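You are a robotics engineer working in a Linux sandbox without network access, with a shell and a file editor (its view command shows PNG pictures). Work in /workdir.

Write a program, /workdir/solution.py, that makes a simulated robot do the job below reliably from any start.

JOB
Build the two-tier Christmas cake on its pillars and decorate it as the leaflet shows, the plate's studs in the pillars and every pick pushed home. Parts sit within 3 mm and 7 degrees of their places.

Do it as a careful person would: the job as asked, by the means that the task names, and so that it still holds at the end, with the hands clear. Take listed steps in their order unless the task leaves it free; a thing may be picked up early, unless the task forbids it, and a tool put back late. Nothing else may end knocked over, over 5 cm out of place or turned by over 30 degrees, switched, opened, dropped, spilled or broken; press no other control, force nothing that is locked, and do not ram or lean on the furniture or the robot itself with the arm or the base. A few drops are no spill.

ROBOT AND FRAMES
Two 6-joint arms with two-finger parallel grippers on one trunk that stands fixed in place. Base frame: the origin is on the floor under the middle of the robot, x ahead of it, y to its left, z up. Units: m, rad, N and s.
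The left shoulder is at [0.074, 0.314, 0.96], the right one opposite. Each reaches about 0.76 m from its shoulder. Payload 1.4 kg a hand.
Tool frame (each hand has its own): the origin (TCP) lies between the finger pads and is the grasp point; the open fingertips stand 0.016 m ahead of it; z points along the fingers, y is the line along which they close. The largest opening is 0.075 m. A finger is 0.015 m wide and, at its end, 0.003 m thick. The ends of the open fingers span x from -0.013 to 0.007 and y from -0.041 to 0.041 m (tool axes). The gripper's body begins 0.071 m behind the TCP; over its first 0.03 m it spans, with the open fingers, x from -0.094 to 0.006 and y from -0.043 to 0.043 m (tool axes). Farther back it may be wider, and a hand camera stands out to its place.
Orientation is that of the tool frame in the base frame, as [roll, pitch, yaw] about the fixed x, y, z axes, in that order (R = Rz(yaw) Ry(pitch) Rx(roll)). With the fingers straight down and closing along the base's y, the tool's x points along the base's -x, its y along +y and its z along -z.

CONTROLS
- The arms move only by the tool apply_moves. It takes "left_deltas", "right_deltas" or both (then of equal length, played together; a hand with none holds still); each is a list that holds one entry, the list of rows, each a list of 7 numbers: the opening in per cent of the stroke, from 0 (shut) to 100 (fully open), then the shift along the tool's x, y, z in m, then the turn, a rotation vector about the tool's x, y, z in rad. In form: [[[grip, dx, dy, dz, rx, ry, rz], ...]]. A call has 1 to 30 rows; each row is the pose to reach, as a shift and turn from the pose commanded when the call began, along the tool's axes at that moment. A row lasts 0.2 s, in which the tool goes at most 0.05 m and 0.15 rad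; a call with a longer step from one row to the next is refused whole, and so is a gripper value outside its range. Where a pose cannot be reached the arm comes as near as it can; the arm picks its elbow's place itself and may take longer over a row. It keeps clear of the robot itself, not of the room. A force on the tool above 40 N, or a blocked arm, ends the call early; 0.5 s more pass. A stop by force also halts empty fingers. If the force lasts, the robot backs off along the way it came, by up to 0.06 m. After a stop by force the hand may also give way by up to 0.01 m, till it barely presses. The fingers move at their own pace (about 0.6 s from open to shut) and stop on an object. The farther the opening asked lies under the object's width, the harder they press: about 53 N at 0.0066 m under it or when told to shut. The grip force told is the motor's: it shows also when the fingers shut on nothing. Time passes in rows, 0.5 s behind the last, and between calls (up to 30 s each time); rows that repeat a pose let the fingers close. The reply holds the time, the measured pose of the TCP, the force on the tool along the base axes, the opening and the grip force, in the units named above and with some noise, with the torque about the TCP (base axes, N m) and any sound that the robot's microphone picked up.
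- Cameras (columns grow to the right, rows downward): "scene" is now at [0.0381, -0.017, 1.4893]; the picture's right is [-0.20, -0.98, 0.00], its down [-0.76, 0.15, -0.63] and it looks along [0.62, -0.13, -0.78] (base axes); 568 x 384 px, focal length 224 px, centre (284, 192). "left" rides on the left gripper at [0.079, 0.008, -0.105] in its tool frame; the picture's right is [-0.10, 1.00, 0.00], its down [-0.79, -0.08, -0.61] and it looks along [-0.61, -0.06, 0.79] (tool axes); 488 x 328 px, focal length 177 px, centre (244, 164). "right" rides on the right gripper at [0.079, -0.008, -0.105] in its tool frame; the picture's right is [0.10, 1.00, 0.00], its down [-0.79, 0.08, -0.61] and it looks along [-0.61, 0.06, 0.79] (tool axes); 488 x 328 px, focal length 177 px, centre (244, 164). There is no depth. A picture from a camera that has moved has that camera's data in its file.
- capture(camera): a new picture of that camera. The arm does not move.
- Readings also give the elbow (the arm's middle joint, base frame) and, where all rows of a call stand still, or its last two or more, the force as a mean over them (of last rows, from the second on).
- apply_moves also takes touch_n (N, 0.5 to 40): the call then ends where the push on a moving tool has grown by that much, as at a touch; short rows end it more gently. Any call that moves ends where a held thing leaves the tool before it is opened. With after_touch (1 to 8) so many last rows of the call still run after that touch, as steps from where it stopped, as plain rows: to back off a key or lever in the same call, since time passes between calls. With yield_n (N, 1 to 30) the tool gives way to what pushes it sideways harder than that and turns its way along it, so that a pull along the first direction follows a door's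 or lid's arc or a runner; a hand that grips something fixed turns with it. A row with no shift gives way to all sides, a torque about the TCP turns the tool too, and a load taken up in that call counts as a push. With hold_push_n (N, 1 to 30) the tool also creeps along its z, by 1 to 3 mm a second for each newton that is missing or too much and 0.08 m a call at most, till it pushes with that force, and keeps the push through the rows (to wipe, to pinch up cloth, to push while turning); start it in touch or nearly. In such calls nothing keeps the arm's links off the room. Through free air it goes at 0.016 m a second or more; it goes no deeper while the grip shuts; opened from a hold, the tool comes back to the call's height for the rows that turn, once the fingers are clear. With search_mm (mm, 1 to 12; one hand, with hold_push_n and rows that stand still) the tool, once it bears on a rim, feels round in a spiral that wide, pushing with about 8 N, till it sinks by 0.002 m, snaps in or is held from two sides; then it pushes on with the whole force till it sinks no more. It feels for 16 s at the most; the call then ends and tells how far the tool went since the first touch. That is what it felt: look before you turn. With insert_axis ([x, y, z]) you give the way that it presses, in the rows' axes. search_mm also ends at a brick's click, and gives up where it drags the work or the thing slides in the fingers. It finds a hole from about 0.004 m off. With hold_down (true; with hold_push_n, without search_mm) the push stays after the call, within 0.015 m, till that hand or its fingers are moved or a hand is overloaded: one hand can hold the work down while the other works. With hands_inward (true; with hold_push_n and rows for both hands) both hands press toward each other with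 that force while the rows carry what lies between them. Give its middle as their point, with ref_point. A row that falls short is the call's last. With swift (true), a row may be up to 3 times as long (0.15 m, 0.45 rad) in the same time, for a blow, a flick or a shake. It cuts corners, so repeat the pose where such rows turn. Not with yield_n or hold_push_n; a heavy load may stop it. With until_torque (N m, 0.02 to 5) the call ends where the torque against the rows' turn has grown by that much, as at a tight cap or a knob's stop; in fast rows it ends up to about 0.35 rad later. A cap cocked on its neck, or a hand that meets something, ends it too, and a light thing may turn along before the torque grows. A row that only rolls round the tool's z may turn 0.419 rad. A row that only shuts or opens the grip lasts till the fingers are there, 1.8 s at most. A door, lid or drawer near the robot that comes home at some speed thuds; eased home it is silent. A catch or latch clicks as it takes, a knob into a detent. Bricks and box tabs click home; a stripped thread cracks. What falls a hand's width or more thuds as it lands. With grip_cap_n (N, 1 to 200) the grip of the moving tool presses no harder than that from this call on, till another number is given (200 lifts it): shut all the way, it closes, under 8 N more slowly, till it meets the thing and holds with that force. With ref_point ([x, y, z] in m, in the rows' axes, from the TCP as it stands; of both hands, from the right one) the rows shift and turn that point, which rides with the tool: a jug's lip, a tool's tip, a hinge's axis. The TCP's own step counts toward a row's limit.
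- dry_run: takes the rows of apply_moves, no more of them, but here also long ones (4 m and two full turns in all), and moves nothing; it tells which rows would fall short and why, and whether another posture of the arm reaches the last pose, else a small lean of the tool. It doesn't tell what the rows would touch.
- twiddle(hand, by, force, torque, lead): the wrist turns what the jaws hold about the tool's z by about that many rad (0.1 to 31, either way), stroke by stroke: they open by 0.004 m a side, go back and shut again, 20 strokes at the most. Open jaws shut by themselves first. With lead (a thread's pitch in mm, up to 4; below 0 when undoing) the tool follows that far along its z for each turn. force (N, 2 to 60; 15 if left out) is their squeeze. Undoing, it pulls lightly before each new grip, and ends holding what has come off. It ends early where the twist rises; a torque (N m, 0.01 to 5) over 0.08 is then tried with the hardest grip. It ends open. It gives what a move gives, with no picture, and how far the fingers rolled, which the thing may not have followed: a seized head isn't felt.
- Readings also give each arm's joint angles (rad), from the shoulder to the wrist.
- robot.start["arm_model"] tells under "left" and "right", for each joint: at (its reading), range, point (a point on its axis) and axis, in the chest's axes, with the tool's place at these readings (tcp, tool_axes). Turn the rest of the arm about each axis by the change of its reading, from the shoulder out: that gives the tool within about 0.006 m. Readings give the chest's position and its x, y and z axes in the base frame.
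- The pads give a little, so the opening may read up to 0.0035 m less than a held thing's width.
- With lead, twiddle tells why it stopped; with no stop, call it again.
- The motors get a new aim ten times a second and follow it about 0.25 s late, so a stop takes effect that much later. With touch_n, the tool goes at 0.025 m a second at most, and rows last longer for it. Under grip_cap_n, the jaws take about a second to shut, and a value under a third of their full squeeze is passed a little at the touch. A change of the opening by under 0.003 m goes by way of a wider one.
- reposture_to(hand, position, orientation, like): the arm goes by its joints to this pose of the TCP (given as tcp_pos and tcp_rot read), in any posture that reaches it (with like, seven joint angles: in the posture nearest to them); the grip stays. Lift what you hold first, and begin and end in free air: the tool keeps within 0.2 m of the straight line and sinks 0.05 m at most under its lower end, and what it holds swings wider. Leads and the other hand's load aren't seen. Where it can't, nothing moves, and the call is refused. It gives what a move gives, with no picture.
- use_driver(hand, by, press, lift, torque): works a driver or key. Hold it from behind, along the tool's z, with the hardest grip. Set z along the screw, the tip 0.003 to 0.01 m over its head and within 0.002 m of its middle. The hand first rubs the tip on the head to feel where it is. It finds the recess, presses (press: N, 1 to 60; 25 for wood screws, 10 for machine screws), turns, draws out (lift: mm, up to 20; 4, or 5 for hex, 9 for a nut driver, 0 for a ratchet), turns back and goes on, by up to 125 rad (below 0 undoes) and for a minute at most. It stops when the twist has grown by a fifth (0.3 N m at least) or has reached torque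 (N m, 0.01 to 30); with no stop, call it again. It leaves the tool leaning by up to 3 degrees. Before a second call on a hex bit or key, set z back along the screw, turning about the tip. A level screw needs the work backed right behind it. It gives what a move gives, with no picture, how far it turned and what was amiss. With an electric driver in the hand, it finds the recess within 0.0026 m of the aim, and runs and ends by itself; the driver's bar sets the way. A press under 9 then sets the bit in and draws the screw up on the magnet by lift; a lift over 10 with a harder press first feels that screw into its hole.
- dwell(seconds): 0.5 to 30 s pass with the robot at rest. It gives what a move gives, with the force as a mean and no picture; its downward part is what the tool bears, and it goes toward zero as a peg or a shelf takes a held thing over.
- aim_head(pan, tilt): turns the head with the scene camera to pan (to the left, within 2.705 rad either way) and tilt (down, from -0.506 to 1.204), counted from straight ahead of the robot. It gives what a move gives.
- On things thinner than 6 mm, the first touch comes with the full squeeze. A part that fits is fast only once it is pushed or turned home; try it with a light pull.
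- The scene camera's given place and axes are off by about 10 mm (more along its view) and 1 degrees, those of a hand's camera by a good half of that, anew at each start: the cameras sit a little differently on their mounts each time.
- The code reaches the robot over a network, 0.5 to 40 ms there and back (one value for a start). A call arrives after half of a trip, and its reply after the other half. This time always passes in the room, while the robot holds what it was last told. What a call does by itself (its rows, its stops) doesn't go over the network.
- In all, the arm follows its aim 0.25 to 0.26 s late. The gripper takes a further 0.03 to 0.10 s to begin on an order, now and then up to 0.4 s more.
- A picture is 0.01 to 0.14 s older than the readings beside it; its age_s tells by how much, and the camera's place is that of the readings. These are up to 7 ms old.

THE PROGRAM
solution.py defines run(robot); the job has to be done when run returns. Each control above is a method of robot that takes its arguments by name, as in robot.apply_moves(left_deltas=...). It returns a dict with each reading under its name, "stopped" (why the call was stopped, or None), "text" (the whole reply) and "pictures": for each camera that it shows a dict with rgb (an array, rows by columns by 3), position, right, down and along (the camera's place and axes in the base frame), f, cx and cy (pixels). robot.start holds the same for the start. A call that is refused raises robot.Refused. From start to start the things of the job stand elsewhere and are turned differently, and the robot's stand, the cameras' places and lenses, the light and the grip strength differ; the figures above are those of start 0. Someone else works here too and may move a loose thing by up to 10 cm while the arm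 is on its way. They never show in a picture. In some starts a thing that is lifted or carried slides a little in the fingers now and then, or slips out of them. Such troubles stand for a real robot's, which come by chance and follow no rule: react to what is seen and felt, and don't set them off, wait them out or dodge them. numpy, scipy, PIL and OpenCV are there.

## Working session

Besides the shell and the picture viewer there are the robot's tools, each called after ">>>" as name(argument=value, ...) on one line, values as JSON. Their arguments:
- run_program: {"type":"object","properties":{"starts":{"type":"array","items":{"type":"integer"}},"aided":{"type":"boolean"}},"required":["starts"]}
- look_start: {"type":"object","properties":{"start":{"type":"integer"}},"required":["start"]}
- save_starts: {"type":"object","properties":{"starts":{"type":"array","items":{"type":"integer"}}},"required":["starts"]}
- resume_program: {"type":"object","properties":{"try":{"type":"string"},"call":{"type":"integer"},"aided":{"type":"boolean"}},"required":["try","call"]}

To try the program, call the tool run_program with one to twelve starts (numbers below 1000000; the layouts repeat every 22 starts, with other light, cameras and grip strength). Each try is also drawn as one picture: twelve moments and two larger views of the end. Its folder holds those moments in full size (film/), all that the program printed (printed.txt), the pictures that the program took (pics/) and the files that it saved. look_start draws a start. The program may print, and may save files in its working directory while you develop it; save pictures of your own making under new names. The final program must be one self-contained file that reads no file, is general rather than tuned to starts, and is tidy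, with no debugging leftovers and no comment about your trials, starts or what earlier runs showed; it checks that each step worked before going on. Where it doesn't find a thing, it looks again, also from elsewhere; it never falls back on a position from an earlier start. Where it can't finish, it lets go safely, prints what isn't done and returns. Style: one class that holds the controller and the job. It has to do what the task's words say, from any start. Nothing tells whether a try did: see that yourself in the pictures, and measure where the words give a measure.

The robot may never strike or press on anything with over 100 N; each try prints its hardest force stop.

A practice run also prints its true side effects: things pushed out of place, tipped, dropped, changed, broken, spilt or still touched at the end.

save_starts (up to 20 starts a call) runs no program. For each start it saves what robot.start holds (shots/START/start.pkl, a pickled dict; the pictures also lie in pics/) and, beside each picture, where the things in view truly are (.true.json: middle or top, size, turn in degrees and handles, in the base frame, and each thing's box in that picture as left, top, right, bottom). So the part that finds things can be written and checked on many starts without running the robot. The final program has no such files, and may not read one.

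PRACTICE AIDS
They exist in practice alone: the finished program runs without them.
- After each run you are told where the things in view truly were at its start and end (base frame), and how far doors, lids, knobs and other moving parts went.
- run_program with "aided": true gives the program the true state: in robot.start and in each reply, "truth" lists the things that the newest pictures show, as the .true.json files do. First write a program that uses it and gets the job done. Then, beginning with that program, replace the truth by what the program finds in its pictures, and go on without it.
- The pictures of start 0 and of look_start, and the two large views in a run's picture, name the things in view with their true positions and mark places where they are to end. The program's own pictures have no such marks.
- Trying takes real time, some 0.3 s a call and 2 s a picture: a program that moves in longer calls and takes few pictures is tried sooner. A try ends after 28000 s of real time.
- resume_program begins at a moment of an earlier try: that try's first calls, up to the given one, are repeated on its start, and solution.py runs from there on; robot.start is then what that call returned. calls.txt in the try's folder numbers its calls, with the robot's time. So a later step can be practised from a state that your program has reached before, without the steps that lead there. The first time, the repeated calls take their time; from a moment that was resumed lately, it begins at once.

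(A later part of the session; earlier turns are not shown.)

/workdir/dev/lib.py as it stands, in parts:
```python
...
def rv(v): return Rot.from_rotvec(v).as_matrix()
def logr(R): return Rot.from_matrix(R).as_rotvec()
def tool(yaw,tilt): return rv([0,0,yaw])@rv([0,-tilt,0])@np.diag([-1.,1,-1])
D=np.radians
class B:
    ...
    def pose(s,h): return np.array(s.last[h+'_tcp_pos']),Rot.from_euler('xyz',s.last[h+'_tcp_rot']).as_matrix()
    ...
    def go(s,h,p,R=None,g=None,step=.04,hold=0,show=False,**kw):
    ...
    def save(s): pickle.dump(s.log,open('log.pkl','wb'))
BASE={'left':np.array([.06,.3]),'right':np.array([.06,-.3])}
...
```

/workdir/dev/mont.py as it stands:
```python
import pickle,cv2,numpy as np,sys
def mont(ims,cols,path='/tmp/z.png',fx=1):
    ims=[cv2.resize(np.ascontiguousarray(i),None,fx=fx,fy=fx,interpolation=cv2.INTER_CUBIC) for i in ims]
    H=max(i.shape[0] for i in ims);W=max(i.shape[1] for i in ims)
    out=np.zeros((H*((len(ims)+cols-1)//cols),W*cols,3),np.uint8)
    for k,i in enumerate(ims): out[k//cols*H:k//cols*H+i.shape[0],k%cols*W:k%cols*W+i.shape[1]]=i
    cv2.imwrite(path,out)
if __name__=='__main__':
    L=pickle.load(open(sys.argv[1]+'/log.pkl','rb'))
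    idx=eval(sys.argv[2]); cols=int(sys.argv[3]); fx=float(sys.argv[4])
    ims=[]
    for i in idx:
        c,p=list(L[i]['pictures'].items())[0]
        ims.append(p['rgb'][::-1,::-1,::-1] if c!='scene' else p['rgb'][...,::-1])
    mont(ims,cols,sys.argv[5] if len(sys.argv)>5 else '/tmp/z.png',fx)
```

View /tmp/a.png

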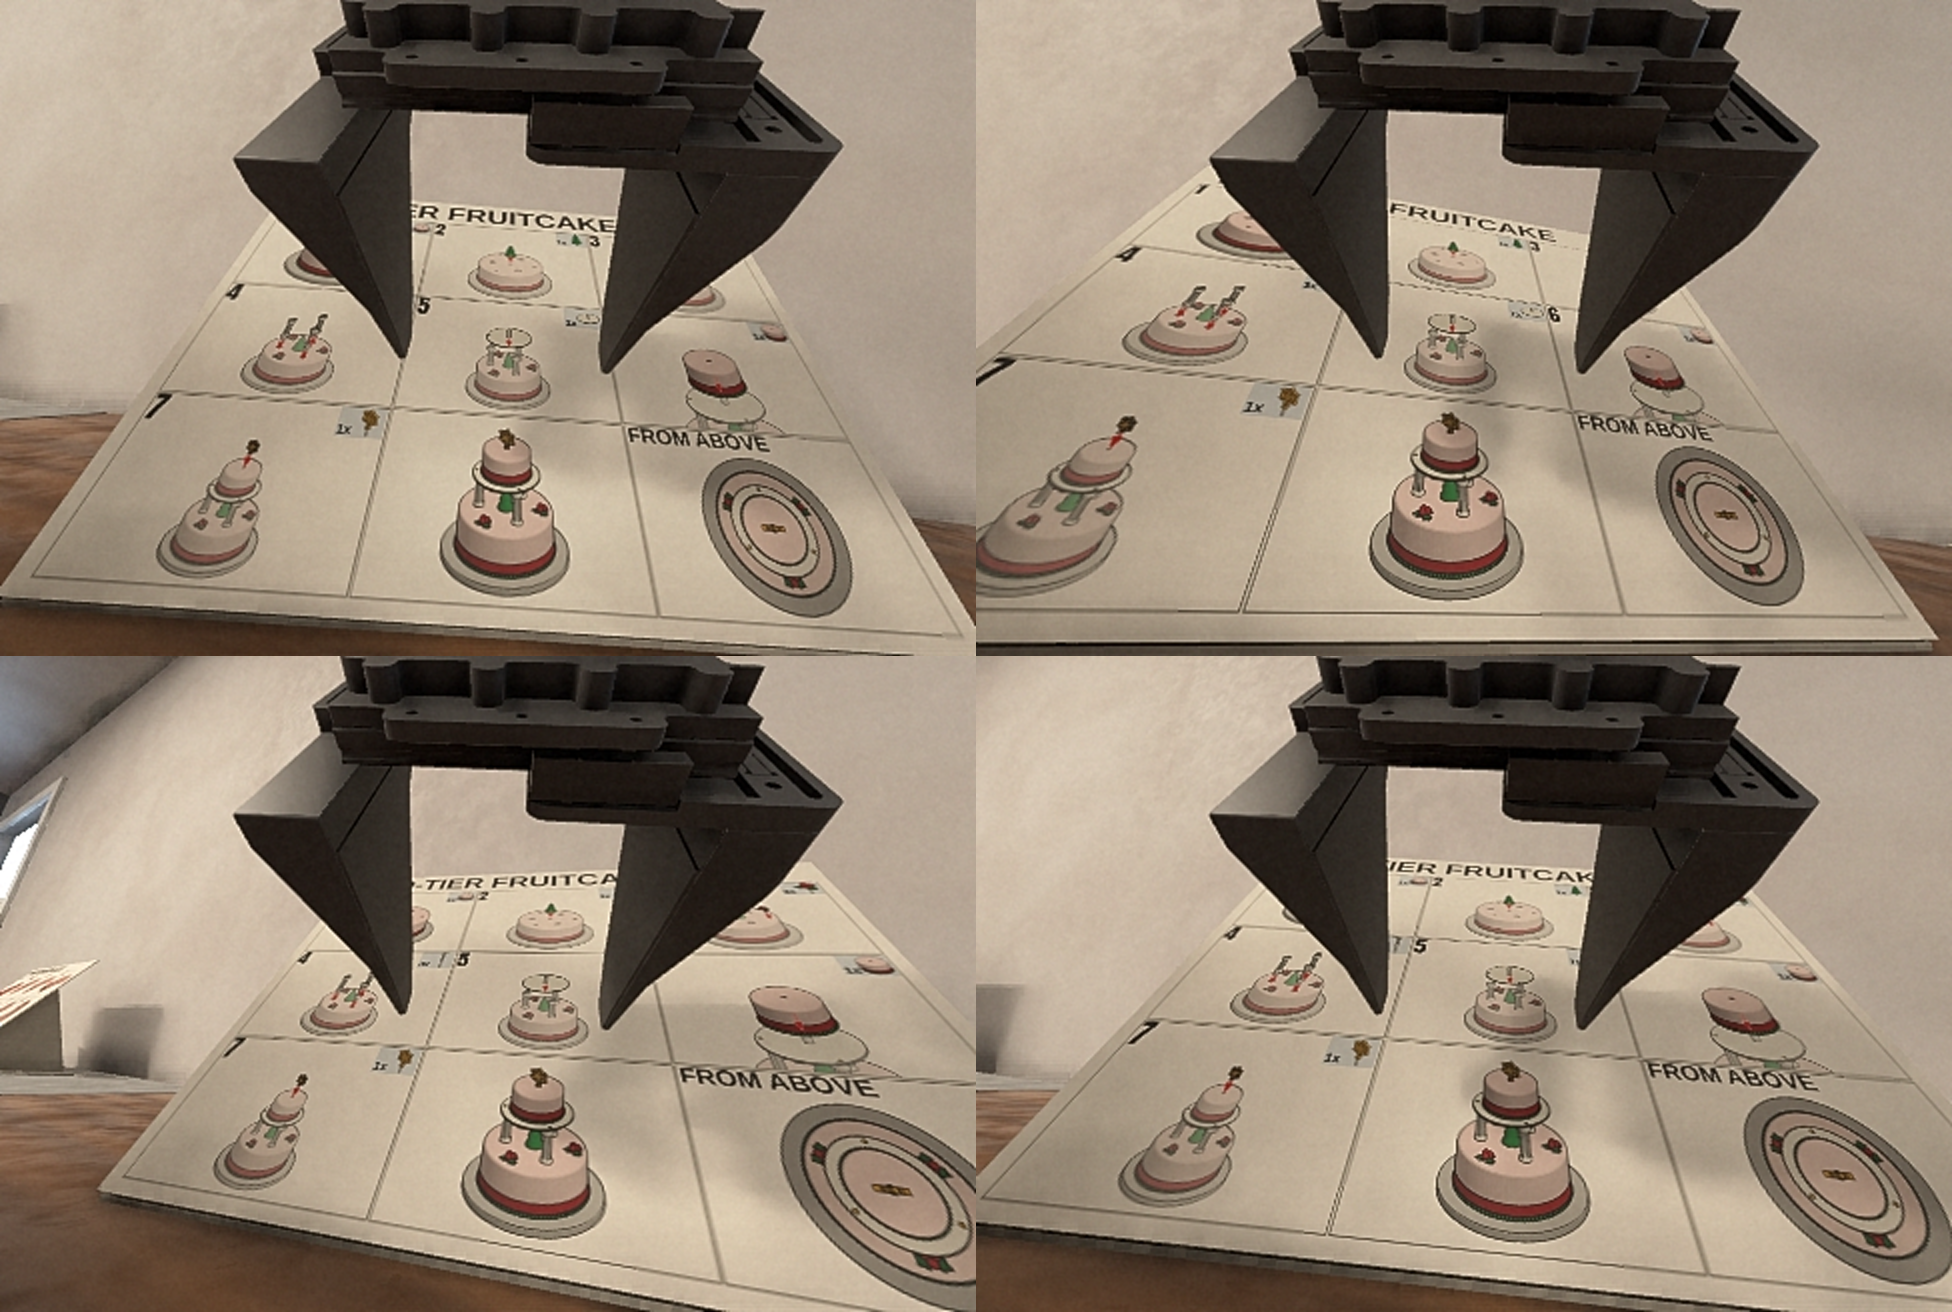

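View /tmp/b.png

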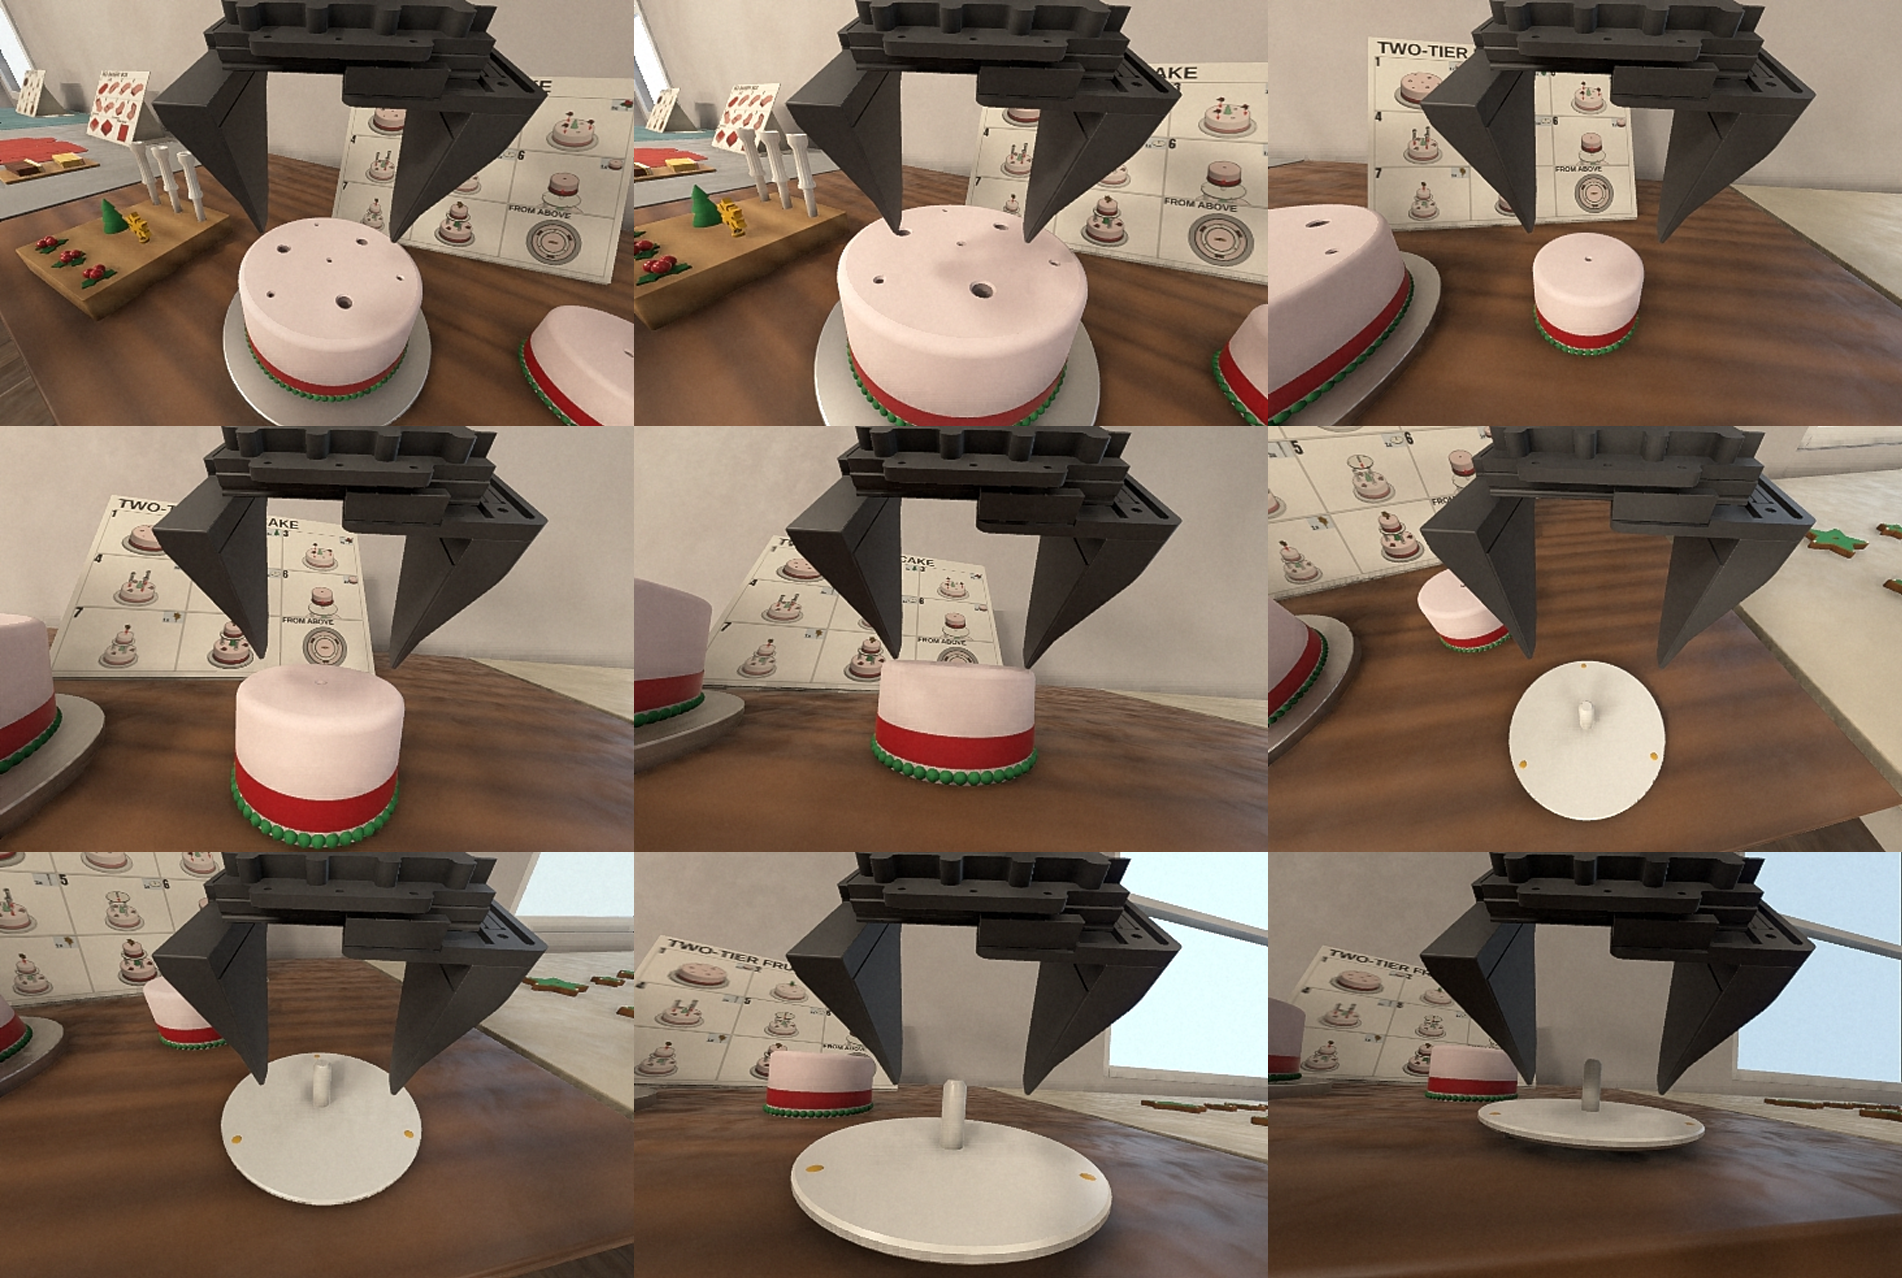

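View /tmp/c.png

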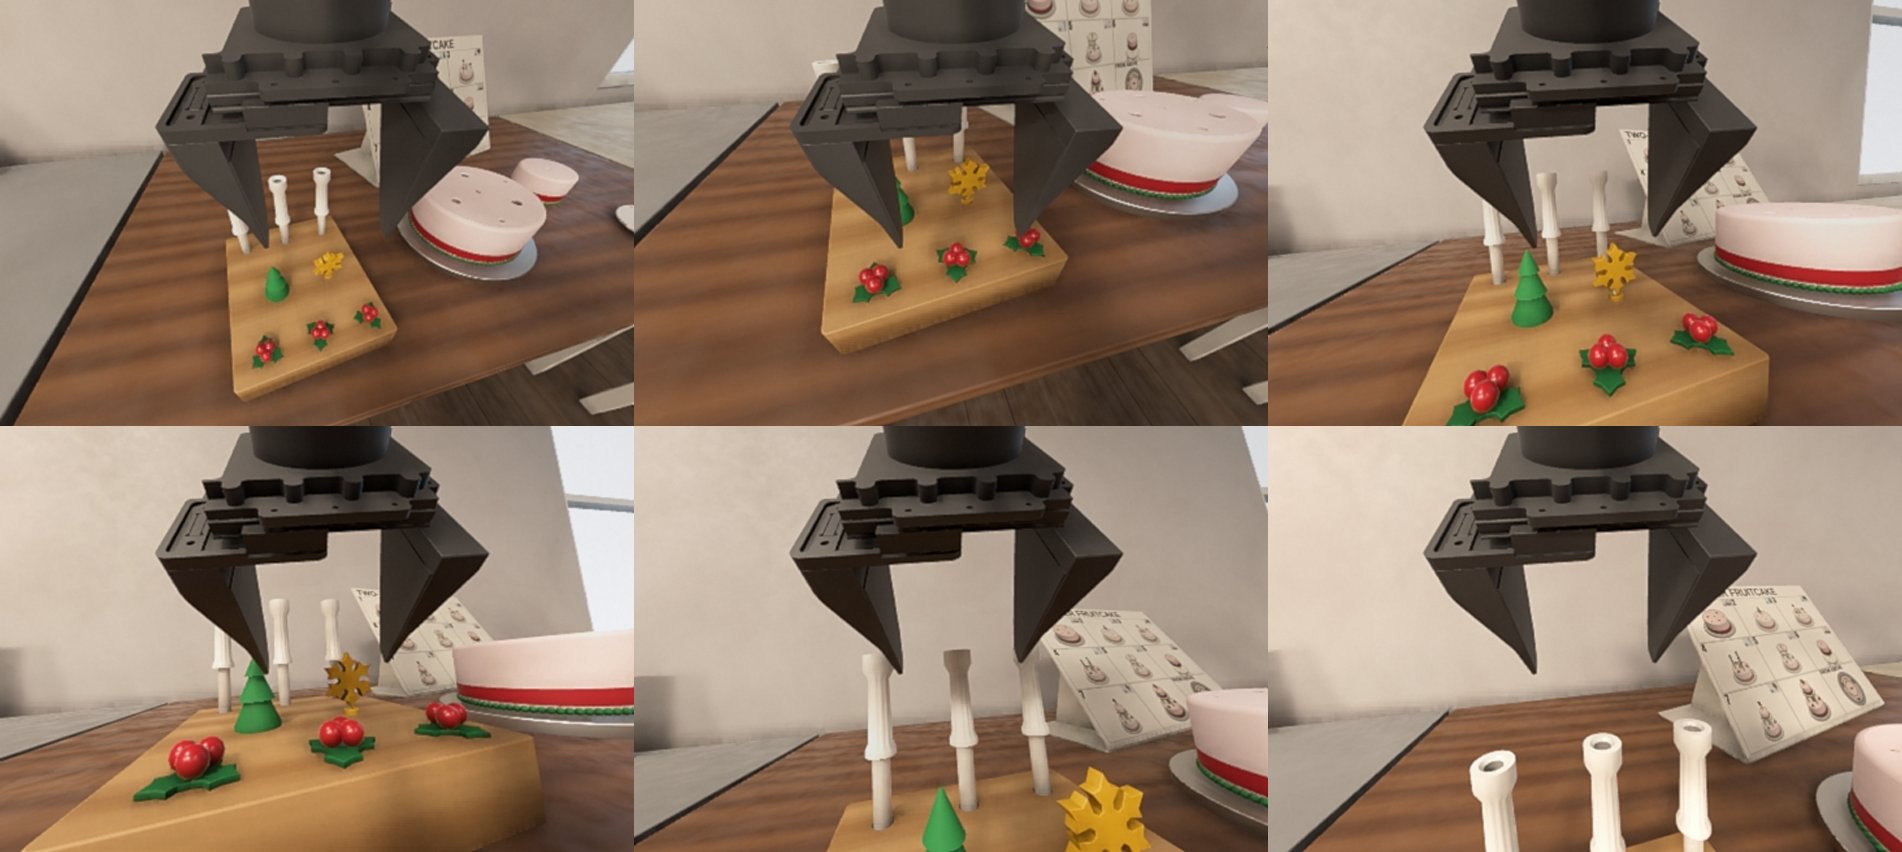

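```bash
cd /workdir; cat >> dev/lib.py <<'E'
def at(h,xy,back,z,tilt,dyaw=0):
    d=np.array(xy)-BASE[h]; y=np.arctan2(d[1],d[0])+D(dyaw)
    return [xy[0]-back*np.cos(y),xy[1]-back*np.sin(y),z],tool(y,D(tilt))
def tr(r,name): return [t for t in r['truth'] if t['name']==name]
def fine(b,h,p,R,n=3,**kw):
    p=np.array(p,float); cp,cR=p,R
    for i in range(n):
        b.go(h,cp,cR,**kw); a,A=b.pose(h)
        cp=cp+.8*(p-a); cR=rv(.8*logr(R@A.T))@cR
E
cat dev/lib.py > solution.py; cat >> solution.py <<'E'
def run(robot):
    b=B(robot); h='right'
    c=tr(robot.start,'small fruit cake')[0]['centre'][:2]
    b.go('left',[.45,-.02,.92],tool(D(-58),D(35)))
    b.go(h,*at(h,c,.1,.9,55))
    def look(tag):
        r=b.cap(h,tag); b.cap('left',tag)
        print(tag,tr(r,'small fruit cake'),b.last['right_opening'],b.last['right_finger_force'],b.last['right_force'],b.last['right_tcp_pos'])
    fine(b,h,*at(h,c,.07,.795,58)); look('pre')
    for cap in (6,15,40):
        c=tr(b.log[-2],'small fruit cake')[0]['centre'][:2]
        fine(b,h,*at(h,c,.07,.795,58),g=100)
        b.go(h,b.cmd[h][0]+[.03,0,0],step=.004); look('touch')
        b.go(h,b.cmd[h][0],g=0,hold=8,grip_cap_n=cap); look('shut')
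        b.go(h,b.cmd[h][0]+[0,0,.03],step=.005); look('lift')
        b.go(h,b.cmd[h][0]-[0,0,.03],step=.005)
        b.go(h,b.cmd[h][0],g=100,hold=3); look('open')
    b.save()
E
```

```text
(no output)
```

>>> run_program(starts=[5], aided=true)

```text
start 5: the program ran to its end; ended at 58 s after 55 calls; force stops 0; side effects: none; picture: runs/005_start5/film.png
truly, at the start (base frame, m): large fruit cake middle [0.564, -0.054, 0.783], turned -108.0 degrees; cake pillar middle [0.577, 0.324, 0.817], turned -85.0 degrees; holly pick middle [0.431, 0.306, 0.773], turned -85.0 degrees; cake pillar middle [0.582, 0.264, 0.817], turned -85.0 degrees; holly pick middle [0.435, 0.248, 0.773], turned -45.0 degrees; cake pillar middle [0.587, 0.204, 0.817], turned -85.0 degrees; holly pick middle [0.438, 0.189, 0.773], turned -5.0 degrees; sugar fir tree middle [0.498, 0.287, 0.792], turned -85.0 degrees; separator plate middle [0.463, -0.41, 0.763], turned -98.0 degrees; small fruit cake middle [0.627, -0.3, 0.77], turned -74.0 degrees; snowflake topper middle [0.504, 0.217, 0.789], turned -85.0 degrees; pillar block middle [0.512, 0.258, 0.758], turned -85.0 degrees
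truly, at the end (base frame, m): large fruit cake middle [0.564, -0.054, 0.783], turned -108.0 degrees; holly pick middle [0.431, 0.306, 0.773], turned -85.0 degrees; holly pick middle [0.435, 0.248, 0.773], turned -45.0 degrees; holly pick middle [0.438, 0.189, 0.773], turned -5.0 degrees; sugar fir tree middle [0.498, 0.287, 0.792], turned -85.0 degrees; separator plate middle [0.463, -0.41, 0.763], turned -98.0 degrees; small fruit cake middle [0.686, -0.3, 0.77], turned -76.0 degrees; snowflake topper middle [0.504, 0.217, 0.789], turned -85.0 degrees; two-tier fruitcake leaflet middle [0.872, -0.15, 0.873], turned -76.0 degrees; pillar block middle [0.512, 0.258, 0.758], turned -85.0 degrees
.8054]
right goal [ 0.6087 -0.3025  0.8292] err [ 1.2789  0.3988 -0.86  ] [-0.1286 -0.6213 -0.084 ] F [2.3, 0.1, -1.5] None 
lift [{'name': 'small fruit cake', 'centre': [0.662, -0.302, 0.77], 'size': [0.1, 0.1, 0.06], 'yaw': -75.0, 'tilt': 0, 'foot_top_z': [0.74, 0.8]}] 0.0 42.3 [2.3, 0.1, -1.5] [0.61, -0.3021, 0.8283]
right goal [ 0.6087 -0.3025  0.7992] err [ 1.9789 -1.3012  5.04  ] [-0.0708 -0.8506 -0.0428] F [-3.2, -0.5, 3.4] None 
right goal [ 0.6087 -0.3025  0.7992] err [ 1.6789 -1.7012  5.24  ] [-0.2447 -0.9076 -0.2712] F [0.9, 0.4, 0.6] None 
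open [{'name': 'small fruit cake', 'centre': [0.666, -0.301, 0.77], 'size': [0.1, 0.1, 0.06], 'yaw': -76.0, 'tilt': 0, 'foot_top_z': [0.74, 0.8]}] 0.0749 0.0 [0.9, 0.4, 0.6] [0.6104, -0.3042, 0.8044]
right goal [ 0.596  -0.3009  0.795 ] err [-0.4001 -2.1155 -2.8   ] [-0.2615  0.1887 -0.2886] F [2.1, 0.0, -3.2] None 
right goal [ 0.5963 -0.2992  0.7972] err [-0.0202 -1.5079 -2.74  ] [-0.47    0.1671 -0.3483] F [0.7, -0.4, -1.6] None 
right goal [ 0.5961 -0.2993  0.7976] err [ 0.2198 -0.9603 -2.34  ] [-0.5268  0.0655 -0.1991] F [2.2, 0.2, -1.6] None 
right goal [ 0.6261 -0.2993  0.7976] err [ 1.8198 -0.5603  4.66  ] [-0.3667 -0.9661  0.0499] F [-3.2, 0.9, 1.6] None 
touch [{'name': 'small fruit cake', 'centre': [0.667, -0.301, 0.77], 'size': [0.1, 0.1, 0.06], 'yaw': -76.0, 'tilt': 0, 'foot_top_z': [0.74, 0.8]}] 0.0749 0.1 [-3.2, 0.9, 1.6] [0.6279, -0.2999, 0.8023]
right goal [ 0.6261 -0.2993  0.7976] err [ 1.2198 -0.7603  2.46  ] [-0.1904 -0.5072 -0.182 ] F [-1.6, -0.9, 0.5] None 
shut [{'name': 'small fruit cake', 'centre': [0.686, -0.3, 0.77], 'size': [0.1, 0.1, 0.06], 'yaw': -76.0, 'tilt': 0, 'foot_top_z': [0.74, 0.8]}] 0.0 13.2 [-1.6, -0.9, 0.5] [0.6273, -0.3001, 0.8001]
right goal [ 0.6261 -0.2993  0.8276] err [ 0.7198 -0.6603 -0.94  ] [-0.1904 -0.5072 -0.182 ] F [1.3, 0.7, -1.5] None 
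lift [{'name': 'small fruit cake', 'centre': [0.686, -0.3, 0.77], 'size': [0.1, 0.1, 0.06], 'yaw': -76.0, 'tilt': 0, 'foot_top_z': [0.74, 0.8]}] 0.0 12.9 [1.3, 0.7, -1.5] [0.6268, -0.3, 0.8267]
right goal [ 0.6261 -0.2993  0.7976] err [-2.5802 -0.2603  0.06  ] [-0.1866  0.5812 -0.0656] F [-1.4, -0.2, 0.5] None 
right goal [ 0.6261 -0.2993  0.7976] err [-0.2802 -0.1603  2.16  ] [-0.2187 -0.0489 -0.1154] F [-2.1, -0.6, 1.1] None 
open [{'name': 'small fruit cake', 'centre': [0.686, -0.3, 0.77], 'size': [0.1, 0.1, 0.06], 'yaw': -76.0, 'tilt': 0, 'foot_top_z': [0.74, 0.8]}] 0.0749 0.1 [-2.1, -0.6, 1.1] [0.6258, -0.2995, 0.7998]
```

```bash
cd /workdir; grep -v goal runs/005_start5/printed.txt | cut -c1-260; python3 dev/mont.py runs/005_start5 "[2,4,6,10,12,14,3,5,7]" 3 1.3 /tmp/b.png
```

```text
pre [{'name': 'small fruit cake', 'centre': [0.627, -0.3, 0.77], 'size': [0.1, 0.1, 0.06], 'yaw': -74.0, 'tilt': 0, 'foot_top_z': [0.74, 0.8]}] 0.0749 0.1 [0.4, 0.8, -1.0] [0.5601, -0.3003, 0.798]
touch [{'name': 'small fruit cake', 'centre': [0.629, -0.301, 0.77], 'size': [0.1, 0.1, 0.06], 'yaw': -75.0, 'tilt': 0, 'foot_top_z': [0.74, 0.8]}] 0.0749 0.1 [-3.5, -0.8, 3.0] [0.5863, -0.2994, 0.7971]
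shut [{'name': 'small fruit cake', 'centre': [0.647, -0.302, 0.77], 'size': [0.1, 0.1, 0.06], 'yaw': -74.0, 'tilt': 0, 'foot_top_z': [0.74, 0.8]}] 0.0 11.6 [-2.3, 0.8, 0.6] [0.5862, -0.2994, 0.7953]
lift [{'name': 'small fruit cake', 'centre': [0.646, -0.302, 0.77], 'size': [0.1, 0.1, 0.06], 'yaw': -74.0, 'tilt': 0, 'foot_top_z': [0.74, 0.8]}] 0.0 11.5 [0.8, 0.3, -2.0] [0.5855, -0.2996, 0.8226]
open [{'name': 'small fruit cake', 'centre': [0.646, -0.302, 0.77], 'size': [0.1, 0.1, 0.06], 'yaw': -74.0, 'tilt': 0, 'foot_top_z': [0.74, 0.8]}] 0.0749 0.0 [-2.0, 0.1, 0.5] [0.5852, -0.3002, 0.7952]
touch [{'name': 'small fruit cake', 'centre': [0.649, -0.302, 0.77], 'size': [0.1, 0.1, 0.06], 'yaw': -74.0, 'tilt': 0, 'foot_top_z': [0.74, 0.8]}] 0.0749 0.0 [-3.2, 0.2, 2.6] [0.6117, -0.3017, 0.8037]
shut [{'name': 'small fruit cake', 'centre': [0.661, -0.302, 0.769], 'size': [0.1, 0.1, 0.06], 'yaw': -75.0, 'tilt': 0, 'foot_top_z': [0.739, 0.799]}] 0.0 42.3 [-1.9, -0.6, 3.5] [0.6139, -0.3033, 0.8054]
lift [{'name': 'small fruit cake', 'centre': [0.662, -0.302, 0.77], 'size': [0.1, 0.1, 0.06], 'yaw': -75.0, 'tilt': 0, 'foot_top_z': [0.74, 0.8]}] 0.0 42.3 [2.3, 0.1, -1.5] [0.61, -0.3021, 0.8283]
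open [{'name': 'small fruit cake', 'centre': [0.666, -0.301, 0.77], 'size': [0.1, 0.1, 0.06], 'yaw': -76.0, 'tilt': 0, 'foot_top_z': [0.74, 0.8]}] 0.0749 0.0 [0.9, 0.4, 0.6] [0.6104, -0.3042, 0.8044]
touch [{'name': 'small fruit cake', 'centre': [0.667, -0.301, 0.77], 'size': [0.1, 0.1, 0.06], 'yaw': -76.0, 'tilt': 0, 'foot_top_z': [0.74, 0.8]}] 0.0749 0.1 [-3.2, 0.9, 1.6] [0.6279, -0.2999, 0.8023]
shut [{'name': 'small fruit cake', 'centre': [0.686, -0.3, 0.77], 'size': [0.1, 0.1, 0.06], 'yaw': -76.0, 'tilt': 0, 'foot_top_z': [0.74, 0.8]}] 0.0 13.2 [-1.6, -0.9, 0.5] [0.6273, -0.3001, 0.8001]
lift [{'name': 'small fruit cake', 'centre': [0.686, -0.3, 0.77], 'size': [0.1, 0.1, 0.06], 'yaw': -76.0, 'tilt': 0, 'foot_top_z': [0.74, 0.8]}] 0.0 12.9 [1.3, 0.7, -1.5] [0.6268, -0.3, 0.8267]
open [{'name': 'small fruit cake', 'centre': [0.686, -0.3, 0.77], 'size': [0.1, 0.1, 0.06], 'yaw': -76.0, 'tilt': 0, 'foot_top_z': [0.74, 0.8]}] 0.0749 0.1 [-2.1, -0.6, 1.1] [0.6258, -0.2995, 0.7998]
```

View /tmp/b.png

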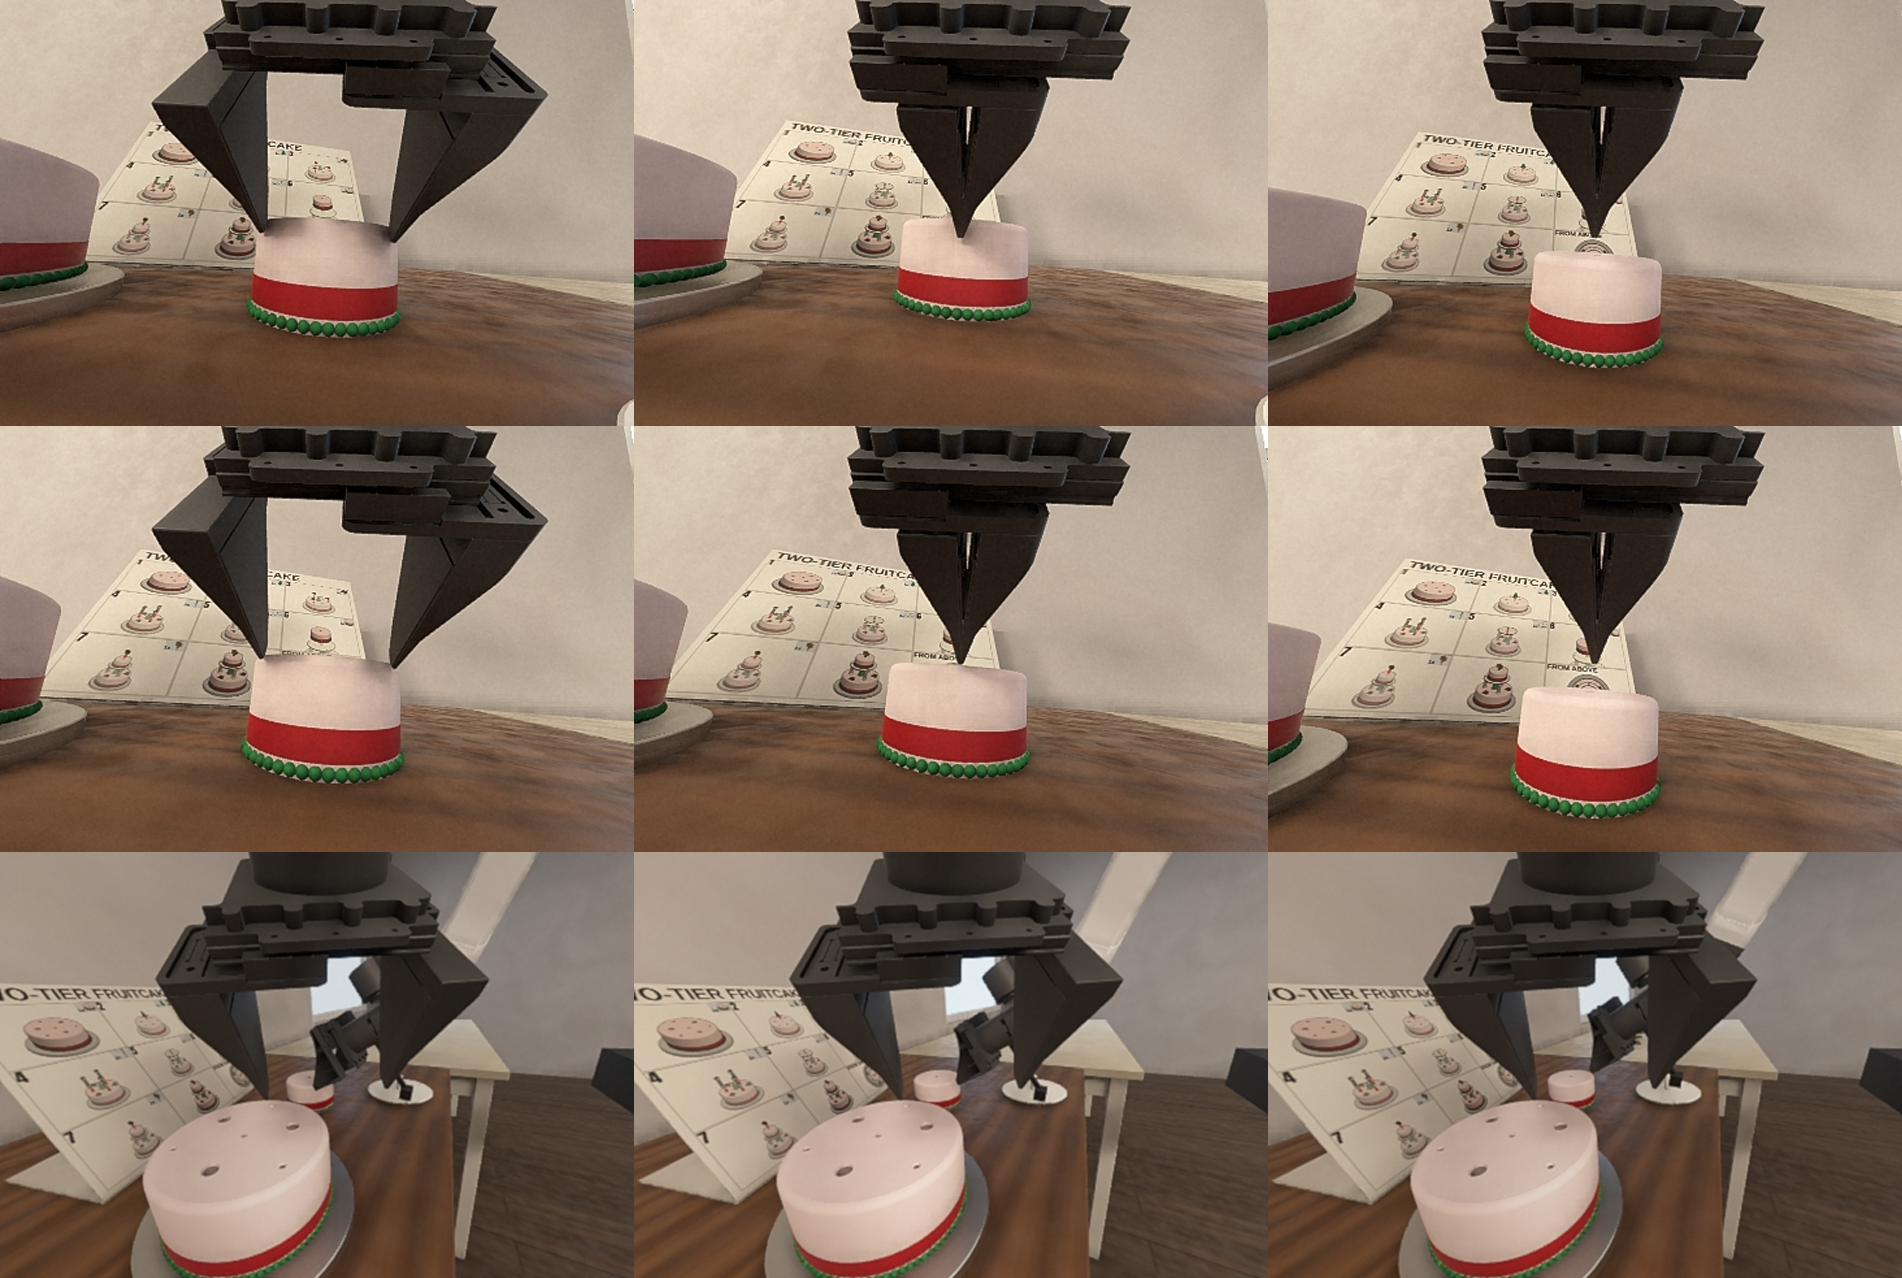

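```bash
cd /workdir; cat dev/lib.py > solution.py; cat >> solution.py <<'E'
def run(robot):
    b=B(robot); h='right'
    c=tr(robot.start,'small fruit cake')[0]['centre'][:2]
    b.go(h,*at(h,c,.1,.9,45))
    def look(tag):
        r=b.cap(h,tag)
        t=tr(r,'small fruit cake')[0]
        print('##',tag,t['centre'],t['tilt'],b.last['right_opening'],b.last['right_finger_force'],b.last['right_force'],b.last['right_tcp_pos'])
    fine(b,h,*at(h,c,.07,.78,45)); look('pre')
    for cap,g,tilt in ((3,0,45),(6,0,45),(200,92,50)):
        c=tr(b.log[-1],'small fruit cake')[0]['centre'][:2]
        fine(b,h,*at(h,c,.06,.78,tilt),g=100)
        b.go(h,b.cmd[h][0]+[.025,0,0],step=.004); look('touch')
        b.go(h,b.cmd[h][0],g=g,hold=12,grip_cap_n=cap); look('shut')
        b.go(h,b.cmd[h][0]+[0,0,.03],step=.005); look('lift')
        b.go(h,b.cmd[h][0]-[0,0,.03],step=.005)
        b.go(h,b.cmd[h][0],g=100,hold=3); look('open')
    b.save()
E
```

```text
(no output)
```

>>> run_program(starts=[5], aided=true)

```text
start 5: the program ran to its end; ended at 54 s after 41 calls; force stops 0; side effects: none; picture: runs/006_start5/film.png
truly, at the start (base frame, m): large fruit cake middle [0.564, -0.054, 0.783], turned -108.0 degrees; cake pillar middle [0.577, 0.324, 0.817], turned -85.0 degrees; holly pick middle [0.431, 0.306, 0.773], turned -85.0 degrees; cake pillar middle [0.582, 0.264, 0.817], turned -85.0 degrees; holly pick middle [0.435, 0.248, 0.773], turned -45.0 degrees; cake pillar middle [0.587, 0.204, 0.817], turned -85.0 degrees; holly pick middle [0.438, 0.189, 0.773], turned -5.0 degrees; sugar fir tree middle [0.498, 0.287, 0.792], turned -85.0 degrees; separator plate middle [0.463, -0.41, 0.763], turned -98.0 degrees; small fruit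 cake middle [0.627, -0.3, 0.77], turned -74.0 degrees; snowflake topper middle [0.504, 0.217, 0.789], turned -85.0 degrees; pillar block middle [0.512, 0.258, 0.758], turned -85.0 degrees
truly, at the end (base frame, m): large fruit cake middle [0.564, -0.054, 0.783], turned -108.0 degrees; cake pillar middle [0.577, 0.324, 0.817], turned -85.0 degrees; holly pick middle [0.431, 0.306, 0.773], turned -85.0 degrees; cake pillar middle [0.582, 0.264, 0.817], turned -85.0 degrees; holly pick middle [0.435, 0.248, 0.773], turned -45.0 degrees; cake pillar middle [0.587, 0.204, 0.817], turned -85.0 degrees; holly pick middle [0.438, 0.189, 0.773], turned -5.0 degrees; sugar fir tree middle [0.498, 0.287, 0.792], turned -85.0 degrees; separator plate middle [0.463, -0.41, 0.763], turned -98.0 degrees; small fruit cake middle [0.701, -0.301, 0.77], turned -78.0 degrees; snowflake topper middle [0.504, 0.217, 0.789], turned -85.0 degrees; two-tier fruitcake leaflet middle [0.872, -0.15, 0.873], turned -76.0 degrees; pillar block middle [0.512, 0.258, 0.758], turned -85.0 degrees
0.0749 0.0 [0.8, 0.4, 0.5] [0.589, -0.2998, 0.7785]
right goal [ 0.592 -0.3    0.78 ] err [-1.6  1.2 -0.3] [-0.0246  0.5385  0.0674] F [0.9, -0.2, 0.4] None 
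right goal [ 0.5933 -0.301   0.7802] err [-2.38  0.06 -0.54] [ 0.0456  0.5108 -0.0872] F [0.2, 0.4, 0.9] None 
right goal [ 0.5942 -0.3002  0.7805] err [-1.96  0.04 -0.28] [ 0.0961  0.2884 -0.0857] F [-1.3, -0.4, 0.5] None 
right goal [ 0.6192 -0.3002  0.7805] err [-0.96 -0.76  3.52] [ 0.1758 -0.1702 -0.1181] F [-4.1, -0.9, 0.7] None 
## touch [0.664, -0.3, 0.77] 0 0.0749 0.1 [-4.1, -0.9, 0.7] [0.6182, -0.301, 0.784]
right goal [ 0.6192 -0.3002  0.7805] err [-1.86 -0.06  1.52] [ 0.0964  0.5748 -0.0859] F [-0.3, -0.4, 1.1] None 
## shut [0.681, -0.3, 0.77] 0 0.0 27.4 [-0.3, -0.4, 1.1] [0.6173, -0.3003, 0.782]
right goal [ 0.6192 -0.3002  0.8105] err [ 0.04  0.44 -2.38] [ 0.0959  0.0019 -0.0854] F [0.2, -0.4, -1.5] None 
## lift [0.681, -0.3, 0.77] 0 0.0 27.1 [0.2, -0.4, -1.5] [0.6192, -0.2998, 0.8081]
right goal [ 0.6192 -0.3002  0.7805] err [-2.36  1.14  1.52] [0.0958 0.575  0.0393] F [-0.8, -0.3, 1.3] None 
right goal [ 0.6192 -0.3002  0.7805] err [-2.16  1.24  0.72] [ 0.0959  0.1738 -0.0177] F [0.4, -0.5, 0.8] None 
## open [0.682, -0.3, 0.77] 0 0.0749 0.2 [0.4, -0.5, 0.8] [0.617, -0.299, 0.7812]
right goal [ 0.622 -0.3    0.78 ] err [-7.2  0.4 -5.2] [0.1366 1.986  0.0641] F [1.8, -0.3, -0.2] None 
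right goal [ 0.6278 -0.3003  0.7842] err [-3.06  0.02 -1.16] [0.2383 0.7101 0.1214] F [0.5, 0.9, -0.5] None 
right goal [ 0.6256 -0.3001  0.7818] err [0.7  0.38 2.14] [ 0.2709 -0.3937  0.2105] F [-2.9, 1.0, 0.4] None 
right goal [ 0.6506 -0.3001  0.7818] err [-0.1   0.38  2.34] [ 0.0844 -0.3367  0.0366] F [-3.9, 0.9, 1.7] None 
## touch [0.697, -0.301, 0.77] 0 0.0749 0.7 [-3.9, 0.9, 1.7] [0.6505, -0.2997, 0.7841]
right goal [ 0.6506 -0.3001  0.7818] err [ 0.2  -0.12  2.34] [ 0.1562 -0.2221  0.011 ] F [-3.2, 0.1, 0.1] None 
## shut [0.701, -0.301, 0.77] 0 0.0695 0.1 [-3.2, 0.1, 0.1] [0.6508, -0.3002, 0.7841]
right goal [ 0.6506 -0.3001  0.8118] err [ 0.5  -1.22 -2.56] [ 0.156  -0.2222 -0.057 ] F [-0.5, 0.1, -1.9] None 
## lift [0.701, -0.301, 0.77] 0 0.0695 0.0 [-0.5, 0.1, -1.9] [0.6511, -0.3013, 0.8092]
right goal [ 0.6506 -0.3001  0.7818] err [-1.3  -0.12  1.54] [0.12   0.4081 0.0231] F [-0.2, 0.1, 0.2] None 
right goal [ 0.6506 -0.3001  0.7818] err [-0.5  -0.02  1.54] [ 0.084   0.0643 -0.0783] F [0.6, -0.3, 1.4] None 
## open [0.701, -0.301, 0.77] 0 0.0749 0.0 [0.6, -0.3, 1.4] [0.6501, -0.3001, 0.7833]
```

```bash
cd /workdir; grep -v goal runs/006_start5/printed.txt | cut -c1-260; python3 dev/mont.py runs/006_start5 "[1,2,3,5,6,7,9,10,11]" 3 1.3 /tmp/b.png
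```

```text
## pre [0.627, -0.3, 0.77] 0 0.0749 0.0 [-1.2, 0.8, 0.6] [0.5616, -0.3002, 0.7825]
## touch [0.635, -0.301, 0.77] 0 0.0749 0.1 [-3.8, -1.1, 3.3] [0.5893, -0.2994, 0.779]
## shut [0.651, -0.301, 0.77] 0 0.0 0.0 [-3.1, -1.0, 0.0] [0.5883, -0.3, 0.7775]
## lift [0.652, -0.301, 0.77] 0 0.0 0.1 [0.6, -0.2, -1.9] [0.5902, -0.3013, 0.8051]
## open [0.652, -0.3, 0.77] 0 0.0749 0.0 [0.8, 0.4, 0.5] [0.589, -0.2998, 0.7785]
## touch [0.664, -0.3, 0.77] 0 0.0749 0.1 [-4.1, -0.9, 0.7] [0.6182, -0.301, 0.784]
## shut [0.681, -0.3, 0.77] 0 0.0 27.4 [-0.3, -0.4, 1.1] [0.6173, -0.3003, 0.782]
## lift [0.681, -0.3, 0.77] 0 0.0 27.1 [0.2, -0.4, -1.5] [0.6192, -0.2998, 0.8081]
## open [0.682, -0.3, 0.77] 0 0.0749 0.2 [0.4, -0.5, 0.8] [0.617, -0.299, 0.7812]
## touch [0.697, -0.301, 0.77] 0 0.0749 0.7 [-3.9, 0.9, 1.7] [0.6505, -0.2997, 0.7841]
## shut [0.701, -0.301, 0.77] 0 0.0695 0.1 [-3.2, 0.1, 0.1] [0.6508, -0.3002, 0.7841]
## lift [0.701, -0.301, 0.77] 0 0.0695 0.0 [-0.5, 0.1, -1.9] [0.6511, -0.3013, 0.8092]
## open [0.701, -0.301, 0.77] 0 0.0749 0.0 [0.6, -0.3, 1.4] [0.6501, -0.3001, 0.7833]
```

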